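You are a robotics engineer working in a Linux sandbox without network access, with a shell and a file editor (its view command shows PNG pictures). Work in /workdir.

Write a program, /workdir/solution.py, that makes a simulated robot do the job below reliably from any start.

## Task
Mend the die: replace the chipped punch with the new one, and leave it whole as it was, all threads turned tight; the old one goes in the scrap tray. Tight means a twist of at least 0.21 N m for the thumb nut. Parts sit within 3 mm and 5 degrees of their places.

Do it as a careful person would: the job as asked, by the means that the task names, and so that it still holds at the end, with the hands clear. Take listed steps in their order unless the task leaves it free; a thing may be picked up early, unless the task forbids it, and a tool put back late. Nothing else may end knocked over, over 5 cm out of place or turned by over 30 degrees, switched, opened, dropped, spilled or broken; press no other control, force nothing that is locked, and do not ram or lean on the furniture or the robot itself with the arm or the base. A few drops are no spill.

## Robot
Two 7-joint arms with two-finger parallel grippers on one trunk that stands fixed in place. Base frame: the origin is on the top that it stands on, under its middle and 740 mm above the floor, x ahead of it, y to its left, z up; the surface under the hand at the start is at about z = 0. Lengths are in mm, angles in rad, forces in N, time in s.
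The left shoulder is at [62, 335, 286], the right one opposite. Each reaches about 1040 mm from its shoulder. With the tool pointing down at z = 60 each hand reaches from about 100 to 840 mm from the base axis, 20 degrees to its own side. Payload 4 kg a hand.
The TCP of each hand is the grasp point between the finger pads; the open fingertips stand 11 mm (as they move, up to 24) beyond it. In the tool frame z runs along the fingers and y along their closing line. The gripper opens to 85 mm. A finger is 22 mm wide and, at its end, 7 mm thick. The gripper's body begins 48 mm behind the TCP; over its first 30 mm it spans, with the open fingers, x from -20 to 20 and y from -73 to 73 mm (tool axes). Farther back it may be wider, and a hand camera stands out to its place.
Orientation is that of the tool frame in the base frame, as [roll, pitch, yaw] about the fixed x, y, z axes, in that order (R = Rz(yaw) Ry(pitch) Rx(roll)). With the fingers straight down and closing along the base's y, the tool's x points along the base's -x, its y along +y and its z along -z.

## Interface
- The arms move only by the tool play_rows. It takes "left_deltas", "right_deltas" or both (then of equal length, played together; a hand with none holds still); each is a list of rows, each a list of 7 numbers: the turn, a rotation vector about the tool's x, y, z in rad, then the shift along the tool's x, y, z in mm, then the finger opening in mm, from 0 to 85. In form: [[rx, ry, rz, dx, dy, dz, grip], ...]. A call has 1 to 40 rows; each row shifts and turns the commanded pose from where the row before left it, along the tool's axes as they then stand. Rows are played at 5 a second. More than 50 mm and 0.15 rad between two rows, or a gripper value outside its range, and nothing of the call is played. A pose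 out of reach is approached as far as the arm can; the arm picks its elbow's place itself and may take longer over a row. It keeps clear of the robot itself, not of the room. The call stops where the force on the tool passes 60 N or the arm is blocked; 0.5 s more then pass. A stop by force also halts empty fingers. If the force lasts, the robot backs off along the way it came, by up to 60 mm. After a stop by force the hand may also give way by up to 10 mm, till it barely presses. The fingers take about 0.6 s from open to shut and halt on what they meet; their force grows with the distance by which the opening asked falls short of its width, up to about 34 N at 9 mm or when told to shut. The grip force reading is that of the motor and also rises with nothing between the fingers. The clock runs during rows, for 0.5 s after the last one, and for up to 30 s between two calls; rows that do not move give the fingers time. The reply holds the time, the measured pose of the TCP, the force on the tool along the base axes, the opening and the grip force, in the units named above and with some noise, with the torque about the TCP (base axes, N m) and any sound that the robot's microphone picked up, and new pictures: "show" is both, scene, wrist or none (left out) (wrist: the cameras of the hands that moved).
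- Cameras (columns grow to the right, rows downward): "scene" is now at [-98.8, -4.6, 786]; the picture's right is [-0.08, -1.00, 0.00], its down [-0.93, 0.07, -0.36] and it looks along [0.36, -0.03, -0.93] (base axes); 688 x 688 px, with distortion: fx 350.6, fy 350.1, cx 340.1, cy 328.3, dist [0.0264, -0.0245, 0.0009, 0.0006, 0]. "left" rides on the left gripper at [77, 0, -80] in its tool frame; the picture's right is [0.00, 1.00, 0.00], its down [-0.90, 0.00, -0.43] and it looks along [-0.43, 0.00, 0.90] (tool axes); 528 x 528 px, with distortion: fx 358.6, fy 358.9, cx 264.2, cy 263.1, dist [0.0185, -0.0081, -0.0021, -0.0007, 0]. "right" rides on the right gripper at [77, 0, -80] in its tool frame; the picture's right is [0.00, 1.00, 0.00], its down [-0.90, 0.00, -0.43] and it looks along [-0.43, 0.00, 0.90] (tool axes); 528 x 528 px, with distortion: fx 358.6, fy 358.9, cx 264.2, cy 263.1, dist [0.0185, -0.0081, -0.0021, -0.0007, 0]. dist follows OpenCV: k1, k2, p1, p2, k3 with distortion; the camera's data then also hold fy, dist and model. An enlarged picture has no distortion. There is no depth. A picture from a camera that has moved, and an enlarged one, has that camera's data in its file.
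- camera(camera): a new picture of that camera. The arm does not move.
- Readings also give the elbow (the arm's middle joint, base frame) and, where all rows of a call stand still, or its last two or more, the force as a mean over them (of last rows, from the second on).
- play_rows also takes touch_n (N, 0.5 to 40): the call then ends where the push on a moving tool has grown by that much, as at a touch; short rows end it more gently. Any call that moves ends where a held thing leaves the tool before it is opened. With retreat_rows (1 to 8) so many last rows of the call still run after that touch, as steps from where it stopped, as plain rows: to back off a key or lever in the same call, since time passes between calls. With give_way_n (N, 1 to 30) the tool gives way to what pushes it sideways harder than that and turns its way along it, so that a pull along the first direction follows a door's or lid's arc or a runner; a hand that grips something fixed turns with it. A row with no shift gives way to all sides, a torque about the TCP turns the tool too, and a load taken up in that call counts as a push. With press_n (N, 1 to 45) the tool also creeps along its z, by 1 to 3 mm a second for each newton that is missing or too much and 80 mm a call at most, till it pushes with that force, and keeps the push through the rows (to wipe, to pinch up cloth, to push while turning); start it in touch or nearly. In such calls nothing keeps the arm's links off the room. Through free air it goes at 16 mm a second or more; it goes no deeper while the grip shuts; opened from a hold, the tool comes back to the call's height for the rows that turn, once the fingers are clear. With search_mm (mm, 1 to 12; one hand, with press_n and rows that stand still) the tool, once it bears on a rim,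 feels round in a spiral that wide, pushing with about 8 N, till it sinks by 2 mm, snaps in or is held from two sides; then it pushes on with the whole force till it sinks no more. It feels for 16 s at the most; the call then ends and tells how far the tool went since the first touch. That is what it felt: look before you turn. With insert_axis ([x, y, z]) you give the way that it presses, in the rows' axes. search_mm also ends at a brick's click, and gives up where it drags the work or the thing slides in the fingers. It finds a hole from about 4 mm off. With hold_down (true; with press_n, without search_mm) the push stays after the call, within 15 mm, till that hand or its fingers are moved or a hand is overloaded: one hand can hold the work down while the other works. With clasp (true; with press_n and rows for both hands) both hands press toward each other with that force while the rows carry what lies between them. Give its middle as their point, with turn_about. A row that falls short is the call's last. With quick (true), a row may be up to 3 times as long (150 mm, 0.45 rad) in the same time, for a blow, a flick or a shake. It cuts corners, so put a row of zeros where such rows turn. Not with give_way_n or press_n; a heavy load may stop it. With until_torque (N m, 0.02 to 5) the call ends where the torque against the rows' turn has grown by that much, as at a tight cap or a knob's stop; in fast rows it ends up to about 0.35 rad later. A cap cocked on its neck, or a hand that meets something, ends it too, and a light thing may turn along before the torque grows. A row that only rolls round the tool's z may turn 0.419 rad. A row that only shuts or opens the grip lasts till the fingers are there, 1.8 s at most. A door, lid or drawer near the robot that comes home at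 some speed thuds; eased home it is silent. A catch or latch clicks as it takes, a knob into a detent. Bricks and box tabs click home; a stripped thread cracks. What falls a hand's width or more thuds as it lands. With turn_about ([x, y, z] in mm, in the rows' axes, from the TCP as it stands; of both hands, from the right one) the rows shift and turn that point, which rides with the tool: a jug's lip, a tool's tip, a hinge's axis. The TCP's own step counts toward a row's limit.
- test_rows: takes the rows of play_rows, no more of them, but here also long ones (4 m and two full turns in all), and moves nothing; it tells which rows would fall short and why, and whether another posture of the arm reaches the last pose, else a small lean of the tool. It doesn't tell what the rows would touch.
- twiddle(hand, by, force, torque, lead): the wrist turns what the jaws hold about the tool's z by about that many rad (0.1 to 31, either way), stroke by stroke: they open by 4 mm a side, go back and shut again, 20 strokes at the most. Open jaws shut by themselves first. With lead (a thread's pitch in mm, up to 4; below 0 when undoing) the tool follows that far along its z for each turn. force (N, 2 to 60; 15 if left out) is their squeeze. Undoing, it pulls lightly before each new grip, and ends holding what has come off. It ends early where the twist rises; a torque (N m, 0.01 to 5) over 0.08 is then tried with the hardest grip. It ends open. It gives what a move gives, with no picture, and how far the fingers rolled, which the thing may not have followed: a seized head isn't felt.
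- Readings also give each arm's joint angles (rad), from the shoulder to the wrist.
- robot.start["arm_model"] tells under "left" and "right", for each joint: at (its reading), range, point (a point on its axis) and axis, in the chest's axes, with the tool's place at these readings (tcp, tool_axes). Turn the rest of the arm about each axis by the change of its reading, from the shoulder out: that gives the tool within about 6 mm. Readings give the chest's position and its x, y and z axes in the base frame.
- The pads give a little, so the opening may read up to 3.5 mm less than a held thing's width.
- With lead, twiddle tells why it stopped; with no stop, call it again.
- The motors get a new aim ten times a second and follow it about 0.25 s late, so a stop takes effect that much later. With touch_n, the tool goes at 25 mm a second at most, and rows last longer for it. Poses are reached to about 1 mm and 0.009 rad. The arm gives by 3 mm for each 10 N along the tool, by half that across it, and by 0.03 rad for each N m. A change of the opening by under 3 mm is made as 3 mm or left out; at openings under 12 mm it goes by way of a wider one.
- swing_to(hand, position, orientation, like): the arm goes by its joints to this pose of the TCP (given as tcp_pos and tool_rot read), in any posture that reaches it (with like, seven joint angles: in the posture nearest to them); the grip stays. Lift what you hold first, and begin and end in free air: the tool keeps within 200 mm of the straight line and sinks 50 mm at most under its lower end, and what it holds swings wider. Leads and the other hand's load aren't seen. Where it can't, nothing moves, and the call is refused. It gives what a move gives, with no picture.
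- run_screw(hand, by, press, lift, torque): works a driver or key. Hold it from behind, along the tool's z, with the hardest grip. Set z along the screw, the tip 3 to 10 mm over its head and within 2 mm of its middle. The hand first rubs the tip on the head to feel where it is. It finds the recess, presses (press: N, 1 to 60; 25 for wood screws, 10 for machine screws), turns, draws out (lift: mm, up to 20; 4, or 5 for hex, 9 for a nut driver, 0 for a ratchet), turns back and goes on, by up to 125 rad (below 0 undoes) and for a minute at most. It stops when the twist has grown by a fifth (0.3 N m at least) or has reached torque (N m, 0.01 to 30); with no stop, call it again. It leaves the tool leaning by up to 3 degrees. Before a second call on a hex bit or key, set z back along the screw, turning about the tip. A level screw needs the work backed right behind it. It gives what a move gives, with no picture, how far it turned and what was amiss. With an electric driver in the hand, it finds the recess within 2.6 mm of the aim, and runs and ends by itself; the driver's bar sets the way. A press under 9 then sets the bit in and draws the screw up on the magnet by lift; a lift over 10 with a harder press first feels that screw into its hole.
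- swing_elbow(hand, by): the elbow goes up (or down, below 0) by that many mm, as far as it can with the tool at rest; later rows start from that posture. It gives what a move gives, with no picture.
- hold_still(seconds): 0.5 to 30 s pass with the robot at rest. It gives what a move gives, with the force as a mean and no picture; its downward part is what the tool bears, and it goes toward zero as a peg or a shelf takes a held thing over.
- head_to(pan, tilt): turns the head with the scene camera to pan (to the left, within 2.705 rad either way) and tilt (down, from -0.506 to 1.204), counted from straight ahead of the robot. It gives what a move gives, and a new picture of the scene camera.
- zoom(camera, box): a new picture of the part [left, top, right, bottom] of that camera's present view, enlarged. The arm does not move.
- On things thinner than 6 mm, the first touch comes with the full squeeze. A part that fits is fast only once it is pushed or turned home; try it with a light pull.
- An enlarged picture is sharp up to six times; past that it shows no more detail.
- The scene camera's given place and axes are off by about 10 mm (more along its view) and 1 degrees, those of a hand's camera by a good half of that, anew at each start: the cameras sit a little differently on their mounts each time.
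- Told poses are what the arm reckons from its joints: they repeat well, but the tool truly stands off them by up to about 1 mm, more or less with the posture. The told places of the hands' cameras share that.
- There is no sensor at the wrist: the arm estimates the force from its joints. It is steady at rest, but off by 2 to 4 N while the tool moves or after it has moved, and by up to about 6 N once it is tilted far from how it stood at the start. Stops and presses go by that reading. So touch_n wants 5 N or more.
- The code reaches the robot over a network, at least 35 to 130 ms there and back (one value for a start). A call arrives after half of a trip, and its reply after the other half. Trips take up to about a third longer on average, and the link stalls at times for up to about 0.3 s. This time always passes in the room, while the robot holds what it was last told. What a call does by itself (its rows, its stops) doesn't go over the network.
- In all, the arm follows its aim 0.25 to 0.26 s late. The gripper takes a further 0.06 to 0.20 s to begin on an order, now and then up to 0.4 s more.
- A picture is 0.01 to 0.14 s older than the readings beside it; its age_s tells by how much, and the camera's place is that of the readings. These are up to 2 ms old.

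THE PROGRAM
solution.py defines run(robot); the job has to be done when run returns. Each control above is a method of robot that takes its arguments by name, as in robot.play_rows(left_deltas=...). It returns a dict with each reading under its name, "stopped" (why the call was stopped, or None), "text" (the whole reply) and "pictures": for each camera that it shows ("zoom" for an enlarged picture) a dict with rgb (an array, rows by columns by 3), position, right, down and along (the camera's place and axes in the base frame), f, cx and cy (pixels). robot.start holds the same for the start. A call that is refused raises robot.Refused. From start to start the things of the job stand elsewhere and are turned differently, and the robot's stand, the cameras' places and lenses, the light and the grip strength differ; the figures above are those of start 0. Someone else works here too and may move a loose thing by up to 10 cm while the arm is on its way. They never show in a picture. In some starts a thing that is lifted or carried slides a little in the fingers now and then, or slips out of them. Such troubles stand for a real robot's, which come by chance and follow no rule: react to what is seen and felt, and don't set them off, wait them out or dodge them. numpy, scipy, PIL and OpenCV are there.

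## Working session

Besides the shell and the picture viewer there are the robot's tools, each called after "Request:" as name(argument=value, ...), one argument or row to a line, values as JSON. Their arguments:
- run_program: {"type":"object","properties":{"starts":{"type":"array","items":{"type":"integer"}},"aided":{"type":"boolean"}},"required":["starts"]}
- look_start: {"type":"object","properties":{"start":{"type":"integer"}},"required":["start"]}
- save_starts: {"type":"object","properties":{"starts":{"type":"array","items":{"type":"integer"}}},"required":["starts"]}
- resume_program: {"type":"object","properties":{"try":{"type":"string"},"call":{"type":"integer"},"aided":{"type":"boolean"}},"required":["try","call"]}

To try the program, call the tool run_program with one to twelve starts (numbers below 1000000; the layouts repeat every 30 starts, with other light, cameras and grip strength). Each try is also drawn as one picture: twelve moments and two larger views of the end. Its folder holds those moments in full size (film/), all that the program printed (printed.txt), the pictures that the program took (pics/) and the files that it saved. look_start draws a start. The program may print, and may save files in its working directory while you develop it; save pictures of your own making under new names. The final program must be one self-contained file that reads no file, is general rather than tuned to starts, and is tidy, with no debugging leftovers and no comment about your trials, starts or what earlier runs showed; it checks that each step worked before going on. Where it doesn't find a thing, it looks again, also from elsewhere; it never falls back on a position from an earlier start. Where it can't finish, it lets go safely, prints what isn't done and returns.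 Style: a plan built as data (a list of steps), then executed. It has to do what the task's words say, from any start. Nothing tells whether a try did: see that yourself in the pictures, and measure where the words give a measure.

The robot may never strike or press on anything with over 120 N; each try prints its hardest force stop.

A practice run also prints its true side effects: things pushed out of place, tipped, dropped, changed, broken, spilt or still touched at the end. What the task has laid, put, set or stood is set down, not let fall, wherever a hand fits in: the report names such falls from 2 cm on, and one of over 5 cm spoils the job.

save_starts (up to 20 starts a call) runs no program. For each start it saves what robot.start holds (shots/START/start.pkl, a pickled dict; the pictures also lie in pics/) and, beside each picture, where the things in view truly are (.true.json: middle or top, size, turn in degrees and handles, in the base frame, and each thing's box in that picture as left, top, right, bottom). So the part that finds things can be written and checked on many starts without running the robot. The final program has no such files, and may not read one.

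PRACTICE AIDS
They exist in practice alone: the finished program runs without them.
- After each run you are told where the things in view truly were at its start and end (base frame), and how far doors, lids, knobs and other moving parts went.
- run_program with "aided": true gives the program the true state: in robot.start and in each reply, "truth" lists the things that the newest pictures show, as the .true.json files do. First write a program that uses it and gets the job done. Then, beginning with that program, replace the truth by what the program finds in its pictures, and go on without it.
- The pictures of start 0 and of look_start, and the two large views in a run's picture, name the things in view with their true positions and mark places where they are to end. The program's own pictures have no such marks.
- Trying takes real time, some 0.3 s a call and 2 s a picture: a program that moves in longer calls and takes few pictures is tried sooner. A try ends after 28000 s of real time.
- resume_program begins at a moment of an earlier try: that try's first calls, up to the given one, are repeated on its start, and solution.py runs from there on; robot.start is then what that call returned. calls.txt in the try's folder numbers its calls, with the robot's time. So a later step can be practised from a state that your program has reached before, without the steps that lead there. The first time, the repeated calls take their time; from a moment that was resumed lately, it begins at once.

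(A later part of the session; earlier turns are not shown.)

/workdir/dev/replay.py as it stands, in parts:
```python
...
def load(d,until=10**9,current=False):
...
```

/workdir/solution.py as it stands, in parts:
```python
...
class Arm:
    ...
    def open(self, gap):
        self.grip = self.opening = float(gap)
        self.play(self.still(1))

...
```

Request:
run_program(
  starts=[287,288,289,290,291,292,293,294,295,296,297,298],
)

```text
start 287: the program ran to its end; ended at 1377 s after 816 calls; force stops 0; side effects: none; picture: runs/034_start287/film.png
truly, at the start (base frame, mm): die base middle [136.0, -165.0, 57.0], turned -56.0 degrees; punch plate middle [136.0, -165.0, 65.0], turned -56.0 degrees; punch middle [511.0, -358.0, 22.0], turned -105.0 degrees; backing plate middle [136.0, -165.0, 79.0], turned -56.0 degrees; shank plate middle [136.0, -165.0, 106.0], turned -56.0 degrees; thumb nut middle [107.0, -122.0, 105.0], turned -56.0 degrees; thumb nut middle [165.0, -208.0, 105.0], turned -56.0 degrees; scrap tray top [327.0, -562.0, 4.0], turned -84.0 degrees; leaflet middle [380.0, -3.0, 133.0], turned -25.0 degrees; scrap tray middle [327.0, -562.0, 13.0], turned -84.0 degrees
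truly, at the end (base frame, mm): die base middle [136.0, -165.0, 57.0], turned -56.0 degrees; die spring middle [165.0, -208.0, 40.0], turned -56.0 degrees; punch plate middle [136.0, -165.0, 65.0], turned -56.0 degrees; punch middle [135.0, -165.0, 62.0], turned 20.0 degrees; backing plate middle [135.0, -165.0, 79.0], turned -56.0 degrees; shank plate middle [135.0, -165.0, 106.0], turned -56.0 degrees; thumb nut middle [107.0, -122.0, 105.0], turned 22.0 degrees; thumb nut middle [165.0, -208.0, 105.0], turned -69.0 degrees; chipped punch middle [329.0, -564.0, 26.0], turned 146.0 degrees; scrap tray top [327.0, -562.0, 4.0], turned -84.0 degrees; leaflet middle [380.0, -3.0, 133.0], turned -25.0 degrees
look round
take stock of the bench
find the scrap tray
find the new punch
unscrew the first nut
unscrew the second nut
lift off the shank plate
lift off the backing plate
put the chipped punch in the scrap tray
put in the new punch
put back the backing plate
put back the shank plate
screw the first nut on tight
the first nut holds a twist of 0.36 N m
screw the second nut on tight
the second nut holds a twist of 0.45 N m
take the hands away
The die is mended.

start 288: the program ran to its end; ended at 1336 s after 784 calls; force stops 0; side effects: none; picture: runs/034_start288/film.png
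truly, at the start (base frame, mm): die base middle [151.0, -51.0, 57.0], turned 124.0 degrees; punch plate middle [151.0, -51.0, 65.0], turned 124.0 degrees; punch middle [49.0, -206.0, 22.0], turned 138.0 degrees; backing plate middle [151.0, -51.0, 79.0], turned 124.0 degrees; shank plate middle [151.0, -51.0, 106.0], turned 124.0 degrees; thumb nut middle [180.0, -94.0, 105.0], turned 124.0 degrees; thumb nut middle [122.0, -8.0, 105.0], turned 124.0 degrees; scrap tray top [203.0, 188.0, 4.0], turned 66.0 degrees; scrap tray middle [203.0, 188.0, 13.0], turned 66.0 degrees
truly, at the end (base frame, mm): die base middle [151.0, -51.0, 57.0], turned 123.0 degrees; die spring middle [179.0, -94.0, 40.0], turned 123.0 degrees; punch plate middle [151.0, -51.0, 65.0], turned 123.0 degrees; backing plate middle [150.0, -51.0, 79.0], turned 123.0 degrees; shank plate middle [150.0, -51.0, 106.0], turned 123.0 degrees; thumb nut middle [179.0, -94.0, 105.0], turned -130.0 degrees; thumb nut middle [122.0, -7.0, 105.0], turned -135.0 degrees; chipped punch middle [204.0, 191.0, 26.0], turned 70.0 degrees; scrap tray top [203.0, 188.0, 4.0], turned 66.0 degrees
look round
take stock of the bench
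find the scrap tray
find the new punch
unscrew the first nut
unscrew the second nut
lift off the shank plate
lift off the backing plate
put the chipped punch in the scrap tray
put in the new punch
put back the backing plate
put back the shank plate
screw the first nut on tight
the first nut holds a twist of 0.47 N m
screw the second nut on tight
the second nut holds a twist of 0.61 N m
take the hands away
The die is mended.

start 289: the program ran to its end; ended at 1527 s after 972 calls; force stops 0; side effects: none; picture: runs/034_start289/film.png
truly, at the start (base frame, mm): die base middle [149.0, -222.0, 57.0], turned -46.0 degrees; punch plate middle [149.0, -222.0, 65.0], turned -46.0 degrees; punch middle [397.0, -436.0, 22.0], turned 76.0 degrees; backing plate middle [149.0, -222.0, 79.0], turned -46.0 degrees; shank plate middle [149.0, -222.0, 106.0], turned -46.0 degrees; thumb nut middle [113.0, -184.0, 105.0], turned -46.0 degrees; thumb nut middle [185.0, -259.0, 105.0], turned -46.0 degrees; scrap tray top [252.0, -383.0, 4.0], turned 31.0 degrees; leaflet middle [302.0, -18.0, 133.0], turned -40.0 degrees; scrap tray middle [252.0, -383.0, 13.0], turned 31.0 degrees
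truly, at the end (base frame, mm): die base middle [149.0, -222.0, 57.0], turned -47.0 degrees; die spring middle [184.0, -260.0, 40.0], turned -47.0 degrees; punch plate middle [149.0, -222.0, 65.0], turned -47.0 degrees; backing plate middle [148.0, -222.0, 79.0], turned -47.0 degrees; shank plate middle [149.0, -222.0, 106.0], turned -46.0 degrees; thumb nut middle [113.0, -184.0, 105.0], turned -43.0 degrees; thumb nut middle [185.0, -260.0, 105.0], turned -70.0 degrees; chipped punch middle [252.0, -384.0, 26.0], turned -86.0 degrees; scrap tray top [252.0, -383.0, 4.0], turned 31.0 degrees; leaflet middle [302.0, -18.0, 133.0], turned -40.0 degrees
look round
take stock of the bench
find the scrap tray
find the new punch
unscrew the first nut
unscrew the second nut
lift off the shank plate
lift off the backing plate
put the chipped punch in the scrap tray
put in the new punch
put back the backing plate
put back the shank plate
  the shank plate has moved
screw the first nut on tight
the first nut holds a twist of 0.59 N m
screw the second nut on tight
the second nut holds a twist of 0.76 N m
take the hands away
The die is mended.

start 290: the program ran to its end; ended at 1304 s after 737 calls; force stops 0; side effects: none; picture: runs/034_start290/film.png
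truly, at the start (base frame, mm): die base middle [135.0, -138.0, 57.0], turned 25.0 degrees; punch plate middle [135.0, -138.0, 65.0], turned 25.0 degrees; punch middle [62.0, -250.0, 22.0], turned 21.0 degrees; backing plate middle [135.0, -138.0, 79.0], turned 25.0 degrees; shank plate middle [135.0, -138.0, 106.0], turned 25.0 degrees; thumb nut middle [88.0, -160.0, 105.0], turned 25.0 degrees; thumb nut middle [182.0, -116.0, 105.0], turned 25.0 degrees; scrap tray top [330.0, -515.0, 4.0], turned -59.0 degrees; leaflet middle [322.0, 19.0, 133.0], turned -52.0 degrees; scrap tray middle [330.0, -515.0, 13.0], turned -59.0 degrees
truly, at the end (base frame, mm): die base middle [134.0, -138.0, 57.0], turned 25.0 degrees; die spring middle [181.0, -115.0, 40.0], turned 25.0 degrees; punch plate middle [135.0, -137.0, 65.0], turned 25.0 degrees; backing plate middle [134.0, -138.0, 79.0], turned 25.0 degrees; shank plate middle [134.0, -138.0, 106.0], turned 25.0 degrees; thumb nut middle [87.0, -160.0, 105.0], turned 109.0 degrees; thumb nut middle [181.0, -116.0, 105.0], turned 64.0 degrees; chipped punch middle [331.0, -516.0, 26.0], turned -38.0 degrees; scrap tray top [330.0, -515.0, 4.0], turned -59.0 degrees; leaflet middle [322.0, 19.0, 133.0], turned -52.0 degrees
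look round
take stock of the bench
find the scrap tray
find the new punch
unscrew the first nut
unscrew the second nut
lift off the shank plate
lift off the backing plate
put the chipped punch in the scrap tray
put in the new punch
put back the backing plate
put back the shank plate
screw the first nut on tight
the first nut holds a twist of 0.46 N m
screw the second nut on tight
the second nut holds a twist of 0.49 N m
take the hands away
The die is mended.

start 291: the program ran to its end; ended at 1357 s after 770 calls; force stops 0; side effects: none; picture: runs/034_start291/film.png
truly, at the start (base frame, mm): die base middle [150.0, -70.0, 57.0], turned 84.0 degrees; punch plate middle [150.0, -70.0, 65.0], turned 84.0 degrees; punch middle [112.0, 49.0, 22.0], turned -27.0 degrees; backing plate middle [150.0, -70.0, 79.0], turned 84.0 degrees; shank plate middle [150.0, -70.0, 106.0], turned 84.0 degrees; thumb nut middle [145.0, -121.0, 105.0], turned 84.0 degrees; thumb nut middle [155.0, -18.0, 105.0], turned 84.0 degrees; scrap tray top [192.0, 198.0, 4.0], turned 87.0 degrees; scrap tray middle [192.0, 198.0, 13.0], turned 87.0 degrees
truly, at the end (base frame, mm): die base middle [150.0, -69.0, 57.0], turned 84.0 degrees; die spring middle [144.0, -121.0, 40.0], turned 84.0 degrees; punch plate middle [150.0, -69.0, 65.0], turned 84.0 degrees; backing plate middle [150.0, -69.0, 79.0], turned 84.0 degrees; shank plate middle [150.0, -69.0, 106.0], turned 84.0 degrees; thumb nut middle [145.0, -121.0, 105.0], turned 160.0 degrees; thumb nut middle [155.0, -18.0, 105.0], turned 164.0 degrees; chipped punch middle [192.0, 201.0, 26.0], turned 81.0 degrees; scrap tray top [192.0, 198.0, 4.0], turned 87.0 degrees
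look round
take stock of the bench
find the scrap tray
find the new punch
unscrew the first nut
unscrew the second nut
lift off the shank plate
lift off the backing plate
put the chipped punch in the scrap tray
put in the new punch
put back the backing plate
put back the shank plate
screw the first nut on tight
the first nut holds a twist of 0.55 N m
screw the second nut on tight
the second nut holds a twist of 0.41 N m
take the hands away
The die is mended.

start 292: the program ran to its end; ended at 1791 s after 1124 calls; force stops 0; side effects: none; picture: runs/034_start292/film.png
truly, at the start (base frame, mm): die base middle [166.0, -193.0, 57.0], turned 27.0 degrees; punch plate middle [166.0, -193.0, 65.0], turned 27.0 degrees; punch middle [270.0, -366.0, 22.0], turned 37.0 degrees; backing plate middle [166.0, -193.0, 79.0], turned 27.0 degrees; shank plate middle [166.0, -193.0, 106.0], turned 27.0 degrees; thumb nut middle [120.0, -217.0, 105.0], turned 27.0 degrees; thumb nut middle [212.0, -170.0, 105.0], turned 27.0 degrees; scrap tray top [346.0, -547.0, 4.0], turned -75.0 degrees; leaflet middle [428.0, -129.0, 133.0], turned -39.0 degrees; scrap tray middle [346.0, -547.0, 13.0], turned -75.0 degrees
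truly, at the end (base frame, mm): die base middle [166.0, -194.0, 57.0], turned 27.0 degrees; die spring middle [120.0, -217.0, 40.0], turned 27.0 degrees; punch plate middle [166.0, -194.0, 65.0], turned 27.0 degrees; backing plate middle [166.0, -193.0, 79.0], turned 27.0 degrees; shank plate middle [167.0, -194.0, 106.0], turned 27.0 degrees; thumb nut middle [120.0, -217.0, 105.0], turned -81.0 degrees; thumb nut middle [212.0, -170.0, 105.0], turned 47.0 degrees; chipped punch middle [348.0, -549.0, 26.0], turned -47.0 degrees; scrap tray top [346.0, -547.0, 4.0], turned -75.0 degrees; leaflet middle [428.0, -129.0, 133.0], turned -39.0 degrees
look round
take stock of the bench
find the scrap tray
find the new punch
unscrew the first nut
unscrew the second nut
lift off the shank plate
lift off the backing plate
put the chipped punch in the scrap tray
put in the new punch
put back the backing plate
put back the shank plate
screw the first nut on tight
  the first nut has moved
the first nut holds a twist of 0.75 N m
screw the second nut on tight
the second nut holds a twist of 0.53 N m
take the hands away
The die is mended.

start 293: the program ran to its end; ended at 1731 s after 1108 calls; force stops 0; side effects: none; picture: runs/034_start293/film.png
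truly, at the start (base frame, mm): die base middle [107.0, -149.0, 57.0], turned 80.0 degrees; punch plate middle [107.0, -149.0, 65.0], turned 80.0 degrees; punch middle [39.0, 192.0, 22.0], turned -33.0 degrees; backing plate middle [107.0, -149.0, 79.0], turned 80.0 degrees; shank plate middle [107.0, -149.0, 106.0], turned 80.0 degrees; thumb nut middle [97.0, -200.0, 105.0], turned 80.0 degrees; thumb nut middle [116.0, -98.0, 105.0], turned 80.0 degrees; scrap tray top [211.0, 98.0, 4.0], turned 127.0 degrees
truly, at the end (base frame, mm): die base middle [107.0, -148.0, 57.0], turned 80.0 degrees; punch plate middle [107.0, -148.0, 65.0], turned 80.0 degrees; backing plate middle [107.0, -149.0, 79.0], turned 80.0 degrees; shank plate middle [107.0, -149.0, 106.0], turned 80.0 degrees; thumb nut middle [98.0, -200.0, 105.0], turned -156.0 degrees; thumb nut middle [116.0, -97.0, 105.0], turned 95.0 degrees; chipped punch middle [224.0, 81.0, 26.0], turned 117.0 degrees; scrap tray top [211.0, 98.0, 4.0], turned 127.0 degrees
look round
take stock of the bench
find the scrap tray
find the new punch
unscrew the first nut
unscrew the second nut
lift off the shank plate
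lift off the backing plate
put the chipped punch in the scrap tray
put in the new punch
put back the backing plate
put back the shank plate
screw the first nut on tight
  the left arm was stopped: stopped in row 6 (left hand): the held thing left the tool; the commanded pose is now the measured one
the first nut holds a twist of 0.41 N m
screw the second nut on tight
the second nut holds a twist of 0.49 N m
take the hands away
The die is mended.

start 294: the program ran to its end; ended at 1680 s after 954 calls; force stops 0; side effects: none; picture: runs/034_start294/film.png
truly, at the start (base frame, mm): die base middle [175.0, -128.0, 57.0], turned -103.0 degrees; punch plate middle [175.0, -128.0, 65.0], turned -103.0 degrees; punch middle [253.0, -259.0, 22.0], turned 50.0 degrees; backing plate middle [175.0, -128.0, 79.0], turned -103.0 degrees; shank plate middle [175.0, -128.0, 106.0], turned -103.0 degrees; thumb nut middle [187.0, -77.0, 105.0], turned -103.0 degrees; thumb nut middle [164.0, -179.0, 105.0], turned -103.0 degrees; scrap tray top [340.0, -549.0, 4.0], turned -51.0 degrees; scrap tray middle [340.0, -549.0, 13.0], turned -51.0 degrees; leaflet middle [518.0, -79.0, 133.0], turned -58.0 degrees
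truly, at the end (base frame, mm): die base middle [175.0, -128.0, 57.0], turned -103.0 degrees; die spring middle [164.0, -179.0, 40.0], turned -103.0 degrees; punch plate middle [175.0, -128.0, 65.0], turned -103.0 degrees; backing plate middle [175.0, -129.0, 79.0], turned -103.0 degrees; shank plate middle [175.0, -129.0, 106.0], turned -103.0 degrees; thumb nut middle [187.0, -78.0, 105.0], turned -8.0 degrees; thumb nut middle [164.0, -179.0, 105.0], turned 176.0 degrees; chipped punch middle [341.0, -552.0, 10.0], turned -125.0 degrees; scrap tray top [340.0, -549.0, 4.0], turned -51.0 degrees; leaflet middle [518.0, -79.0, 133.0], turned -58.0 degrees
look round
take stock of the bench
find the scrap tray
find the new punch
unscrew the first nut
  the left arm was stopped: stopped in row 3 (left hand): the held thing left the tool; the commanded pose is now the measured one
unscrew the second nut
lift off the shank plate
lift off the backing plate
put the chipped punch in the scrap tray
  the right arm was stopped: stopped (right hand): the held thing left the tool; the commanded pose is now the measured one
put in the new punch
put back the backing plate
put back the shank plate
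screw the first nut on tight
  the right arm was stopped: stopped in row 5 (right hand): the held thing left the tool; the commanded pose is now the measured one
the first nut holds a twist of 0.45 N m
screw the second nut on tight
  the left arm was stopped: stopped in row 1 (left hand): the held thing left the tool; the commanded pose is now the measured one
the second nut holds a twist of 0.47 N m
take the hands away
The die is mended.

start 295: the program ran to its end; ended at 1445 s after 898 calls; force stops 0; side effects: none; picture: runs/034_start295/film.png
truly, at the start (base frame, mm): die base middle [181.0, -169.0, 57.0], turned 69.0 degrees; punch plate middle [181.0, -169.0, 65.0], turned 69.0 degrees; punch middle [109.0, -26.0, 22.0], turned -57.0 degrees; backing plate middle [181.0, -169.0, 79.0], turned 69.0 degrees; shank plate middle [181.0, -169.0, 106.0], turned 69.0 degrees; thumb nut middle [163.0, -218.0, 105.0], turned 69.0 degrees; thumb nut middle [200.0, -120.0, 105.0], turned 69.0 degrees; scrap tray top [145.0, 96.0, 4.0], turned 111.0 degrees
truly, at the end (base frame, mm): die base middle [182.0, -169.0, 57.0], turned 69.0 degrees; die spring middle [163.0, -217.0, 40.0], turned 69.0 degrees; punch plate middle [181.0, -169.0, 65.0], turned 69.0 degrees; backing plate middle [182.0, -169.0, 79.0], turned 69.0 degrees; shank plate middle [182.0, -169.0, 106.0], turned 69.0 degrees; thumb nut middle [163.0, -217.0, 105.0], turned 87.0 degrees; thumb nut middle [200.0, -120.0, 105.0], turned 178.0 degrees; chipped punch middle [152.0, 77.0, 26.0], turned 105.0 degrees; scrap tray top [145.0, 96.0, 4.0], turned 111.0 degrees
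look round
take stock of the bench
find the scrap tray
find the new punch
unscrew the first nut
unscrew the second nut
lift off the shank plate
lift off the backing plate
put the chipped punch in the scrap tray
put in the new punch
put back the backing plate
  the backing plate has moved
put back the shank plate
screw the first nut on tight
the first nut holds a twist of 0.64 N m
screw the second nut on tight
the second nut holds a twist of 0.70 N m
take the hands away
The die is mended.

start 296: the program ran to its end; ended at 1685 s after 1126 calls; force stops 0; side effects: none; picture: runs/034_start296/film.png
truly, at the start (base frame, mm): die base middle [163.0, -246.0, 57.0], turned -44.0 degrees; punch plate middle [163.0, -246.0, 65.0], turned -44.0 degrees; punch middle [350.0, -353.0, 22.0], turned 49.0 degrees; backing plate middle [163.0, -246.0, 79.0], turned -44.0 degrees; shank plate middle [163.0, -246.0, 106.0], turned -44.0 degrees; thumb nut middle [126.0, -210.0, 105.0], turned -44.0 degrees; thumb nut middle [200.0, -282.0, 105.0], turned -44.0 degrees; scrap tray top [277.0, -462.0, 4.0], turned -39.0 degrees; leaflet middle [334.0, -14.0, 133.0], turned -62.0 degrees; scrap tray middle [277.0, -462.0, 13.0], turned -39.0 degrees
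truly, at the end (base frame, mm): die base middle [163.0, -246.0, 57.0], turned -44.0 degrees; die spring middle [125.0, -210.0, 40.0], turned -44.0 degrees; die spring middle [200.0, -282.0, 40.0], turned -44.0 degrees; punch plate middle [163.0, -247.0, 65.0], turned -44.0 degrees; backing plate middle [163.0, -246.0, 79.0], turned -44.0 degrees; shank plate middle [162.0, -246.0, 106.0], turned -44.0 degrees; thumb nut middle [125.0, -210.0, 105.0], turned -101.0 degrees; thumb nut middle [200.0, -282.0, 105.0], turned 138.0 degrees; chipped punch middle [279.0, -463.0, 26.0], turned -68.0 degrees; scrap tray top [277.0, -462.0, 4.0], turned -39.0 degrees; leaflet middle [334.0, -14.0, 133.0], turned -62.0 degrees
look round
take stock of the bench
find the scrap tray
find the new punch
unscrew the first nut
unscrew the second nut
lift off the shank plate
lift off the backing plate
put the chipped punch in the scrap tray
put in the new punch
put back the backing plate
put back the shank plate
screw the first nut on tight
  the first nut has moved
the first nut holds a twist of 0.50 N m
screw the second nut on tight
  the second nut is not where it was
the second nut holds a twist of 0.42 N m
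take the hands away
The die is mended.

start 297: the program ran to its end; ended at 1632 s after 1014 calls; force stops 0; side effects: none; picture: runs/034_start297/film.png
truly, at the start (base frame, mm): die base middle [184.0, -208.0, 57.0], turned 6.0 degrees; punch plate middle [184.0, -208.0, 65.0], turned 6.0 degrees; punch middle [501.0, -328.0, 22.0], turned 127.0 degrees; backing plate middle [184.0, -208.0, 79.0], turned 6.0 degrees; shank plate middle [184.0, -208.0, 106.0], turned 6.0 degrees; thumb nut middle [132.0, -213.0, 105.0], turned 6.0 degrees; thumb nut middle [235.0, -202.0, 105.0], turned 6.0 degrees; scrap tray top [356.0, -568.0, 4.0], turned -49.0 degrees; leaflet middle [396.0, 32.0, 133.0], turned -39.0 degrees; scrap tray middle [356.0, -568.0, 13.0], turned -49.0 degrees
truly, at the end (base frame, mm): die base middle [183.0, -207.0, 57.0], turned 6.0 degrees; die spring middle [132.0, -213.0, 40.0], turned 6.0 degrees; punch plate middle [183.0, -207.0, 65.0], turned 6.0 degrees; punch middle [183.0, -207.0, 62.0], turned 133.0 degrees; backing plate middle [183.0, -208.0, 79.0], turned 6.0 degrees; shank plate middle [183.0, -207.0, 106.0], turned 6.0 degrees; thumb nut middle [132.0, -213.0, 105.0], turned 26.0 degrees; thumb nut middle [235.0, -202.0, 105.0], turned 55.0 degrees; chipped punch middle [358.0, -568.0, 26.0], turned -42.0 degrees; scrap tray top [356.0, -568.0, 4.0], turned -49.0 degrees; leaflet middle [396.0, 32.0, 133.0], turned -39.0 degrees
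look round
take stock of the bench
find the scrap tray
find the new punch
unscrew the first nut
unscrew the second nut
lift off the shank plate
lift off the backing plate
put the chipped punch in the scrap tray
put in the new punch
put back the backing plate
put back the shank plate
screw the first nut on tight
the first nut holds a twist of 0.53 N m
screw the second nut on tight
the second nut holds a twist of 0.48 N m
take the hands away
The die is mended.

start 298: the program ran to its end; ended at 1437 s after 889 calls; force stops 0; side effects: none; picture: runs/034_start298/film.png
truly, at the start (base frame, mm): die base middle [193.0, -224.0, 57.0], turned -92.0 degrees; punch plate middle [193.0, -224.0, 65.0], turned -92.0 degrees; punch middle [252.0, -331.0, 22.0], turned -17.0 degrees; backing plate middle [193.0, -224.0, 79.0], turned -92.0 degrees; shank plate middle [193.0, -224.0, 106.0], turned -92.0 degrees; thumb nut middle [195.0, -172.0, 105.0], turned -92.0 degrees; thumb nut middle [191.0, -276.0, 105.0], turned -92.0 degrees; scrap tray top [388.0, -518.0, 4.0], turned -40.0 degrees; scrap tray middle [388.0, -518.0, 13.0], turned -40.0 degrees; leaflet middle [359.0, -11.0, 133.0], turned -61.0 degrees
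truly, at the end (base frame, mm): die base middle [193.0, -225.0, 57.0], turned -92.0 degrees; punch plate middle [193.0, -225.0, 65.0], turned -92.0 degrees; punch middle [193.0, -225.0, 62.0], turned -36.0 degrees; backing plate middle [193.0, -225.0, 79.0], turned -92.0 degrees; shank plate middle [193.0, -225.0, 106.0], turned -92.0 degrees; thumb nut middle [195.0, -173.0, 105.0], turned -16.0 degrees; thumb nut middle [191.0, -277.0, 105.0], turned -172.0 degrees; chipped punch middle [389.0, -518.0, 26.0], turned 153.0 degrees; scrap tray top [388.0, -518.0, 4.0], turned -40.0 degrees; leaflet middle [359.0, -11.0, 133.0], turned -61.0 degrees
look round
take stock of the bench
find the scrap tray
find the new punch
unscrew the first nut
unscrew the second nut
lift off the shank plate
lift off the backing plate
put the chipped punch in the scrap tray
put in the new punch
put back the backing plate
put back the shank plate
screw the first nut on tight
the first nut holds a twist of 0.39 N m
screw the second nut on tight
the second nut holds a twist of 0.45 N m
take the hands away
The die is mended.
```

```bash
cd /workdir; cat > dev/seat3.py <<'E'
import glob,json,numpy as np,cv2
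dies={287:(136,-165,-56),288:(151,-51,123),289:(149,-222,-47),290:(134,-138,25),291:(150,-69,84),292:(166,-194,27),293:(107,-148,80),294:(175,-128,-103),295:(182,-169,69),296:(163,-246,-44),297:(183,-207,6),298:(193,-225,-92)}
rows=[]
for s,(x,y,a) in dies.items():
    fs=sorted(glob.glob(f'runs/034_start{s}/pics/*_zoom.json'),key=lambda f:int(f.split('/')[-1].split('_')[0]))
    js=[json.load(open(f)) for f in fs]
    def aimed(P,maxrad):
        c=[]
        for i,j in enumerate(js):
            R=np.array([j['right'],j['down'],j['along']]); p=R@(np.array(P)-j['position'])
            if p[2]<50: continue
            u=j['f']*p[0]/p[2]+j['cx']; v=j['f']*p[1]/p[2]+j['cy']
            if np.hypot(u-264,v-264)<.11*528 and 264/j['f']*p[2]<maxrad: c.append(i)
        return c
    d=52*np.array([np.cos(np.radians(a)),np.sin(np.radians(a))])
    nuts=[aimed((x+k*d[0],y+k*d[1],107.),50)[-1] for k in (-1,1)]
    seat=[i for i in aimed((x,y,66.),72) if i<min(nuts)-18][-1]
    tiles=[]
    for i in [seat]+nuts:
        t=cv2.resize(cv2.imread(fs[i][:-4]+'png'),(170,170),interpolation=cv2.INTER_AREA); cv2.putText(t,f'{s}',(3,14),0,.5,(0,255,255),1); tiles.append(t)
    rows.append(np.hstack(tiles))
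cv2.imwrite('/tmp/seat.png',np.vstack([np.hstack(rows[i:i+3]) for i in range(0,12,3)]))
E
python3 dev/seat3.py; cmp solution.py runs/034_start298/solution.py && echo same file
```

```text
same file
```

View /tmp/seat.png

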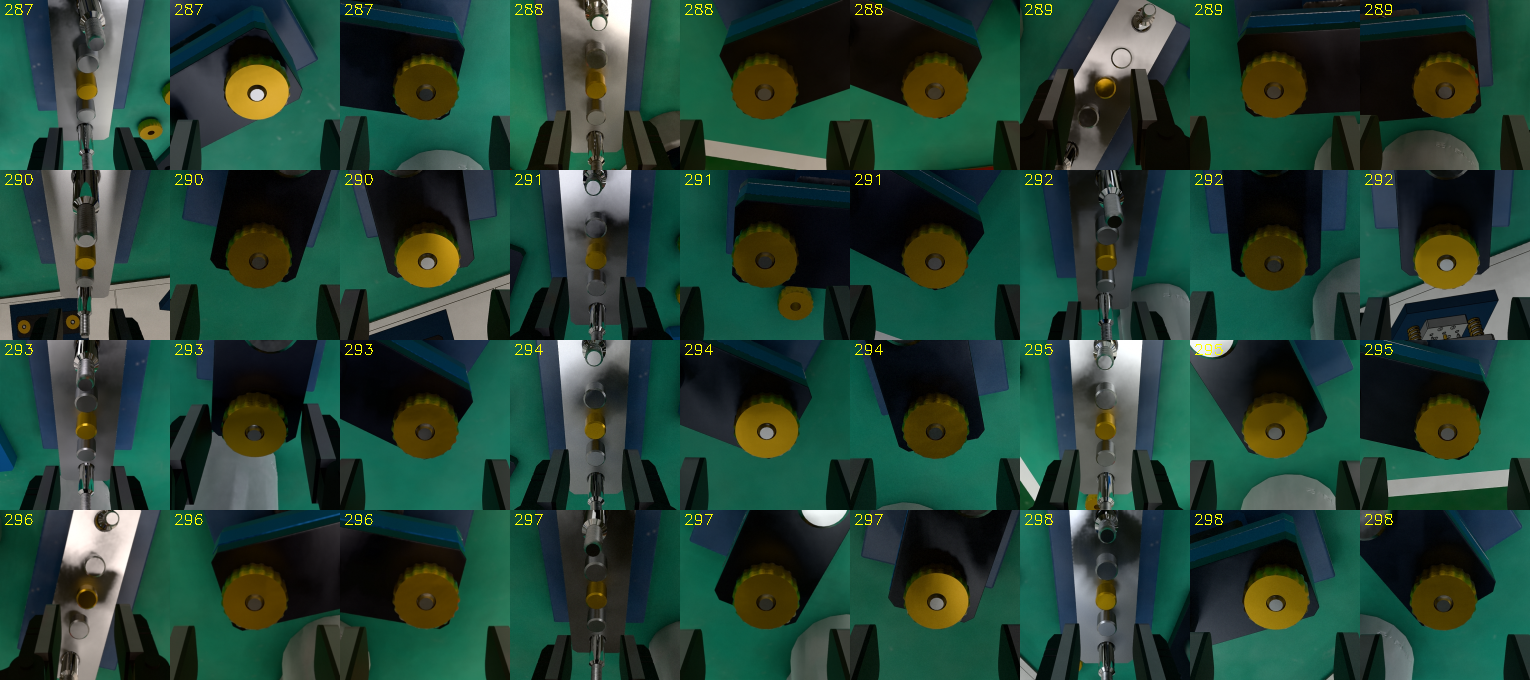

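View /workdir/runs/034_start294/film.png

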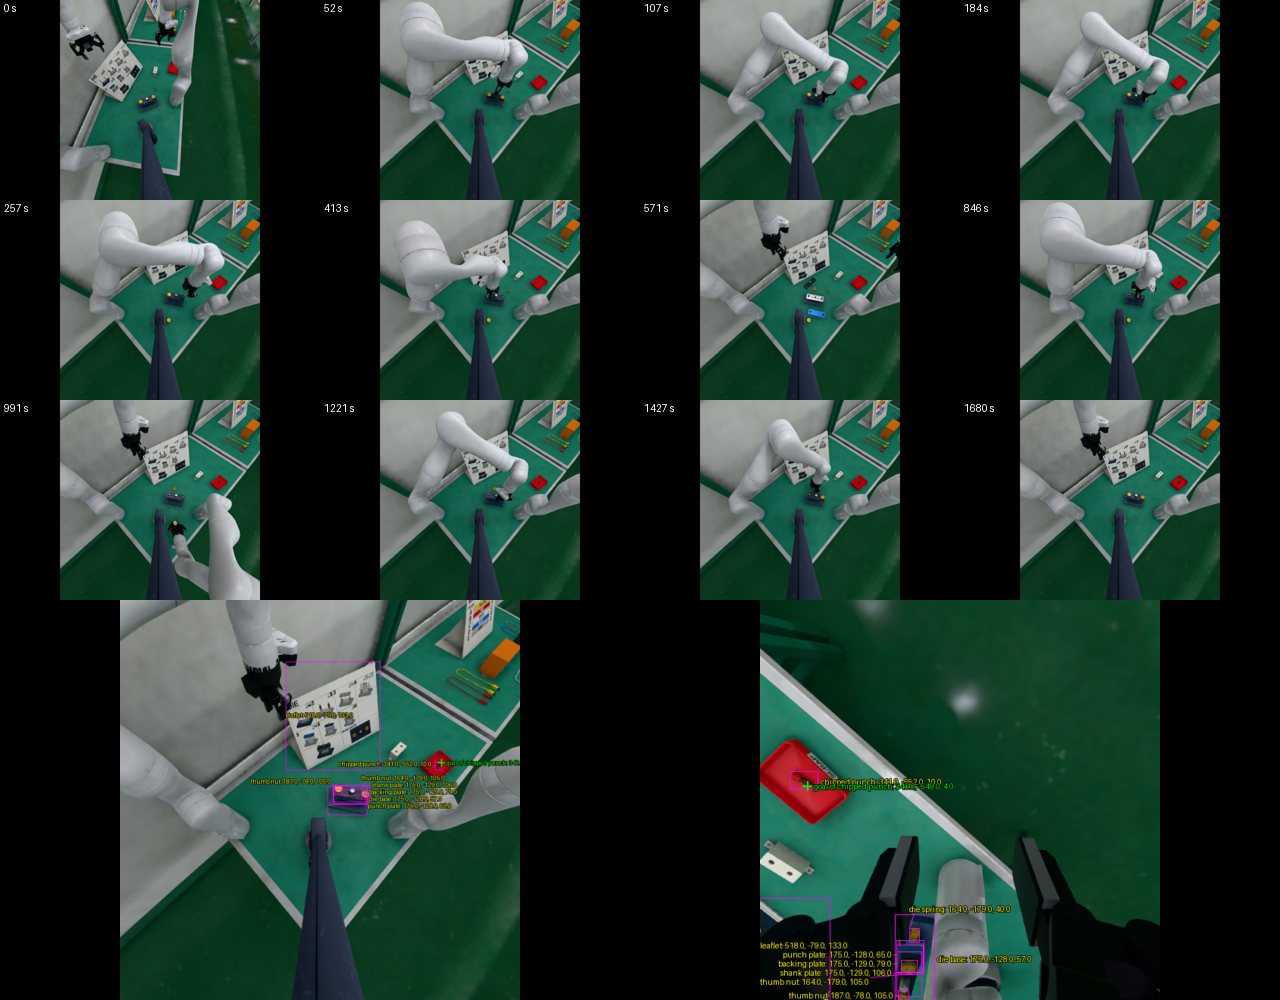

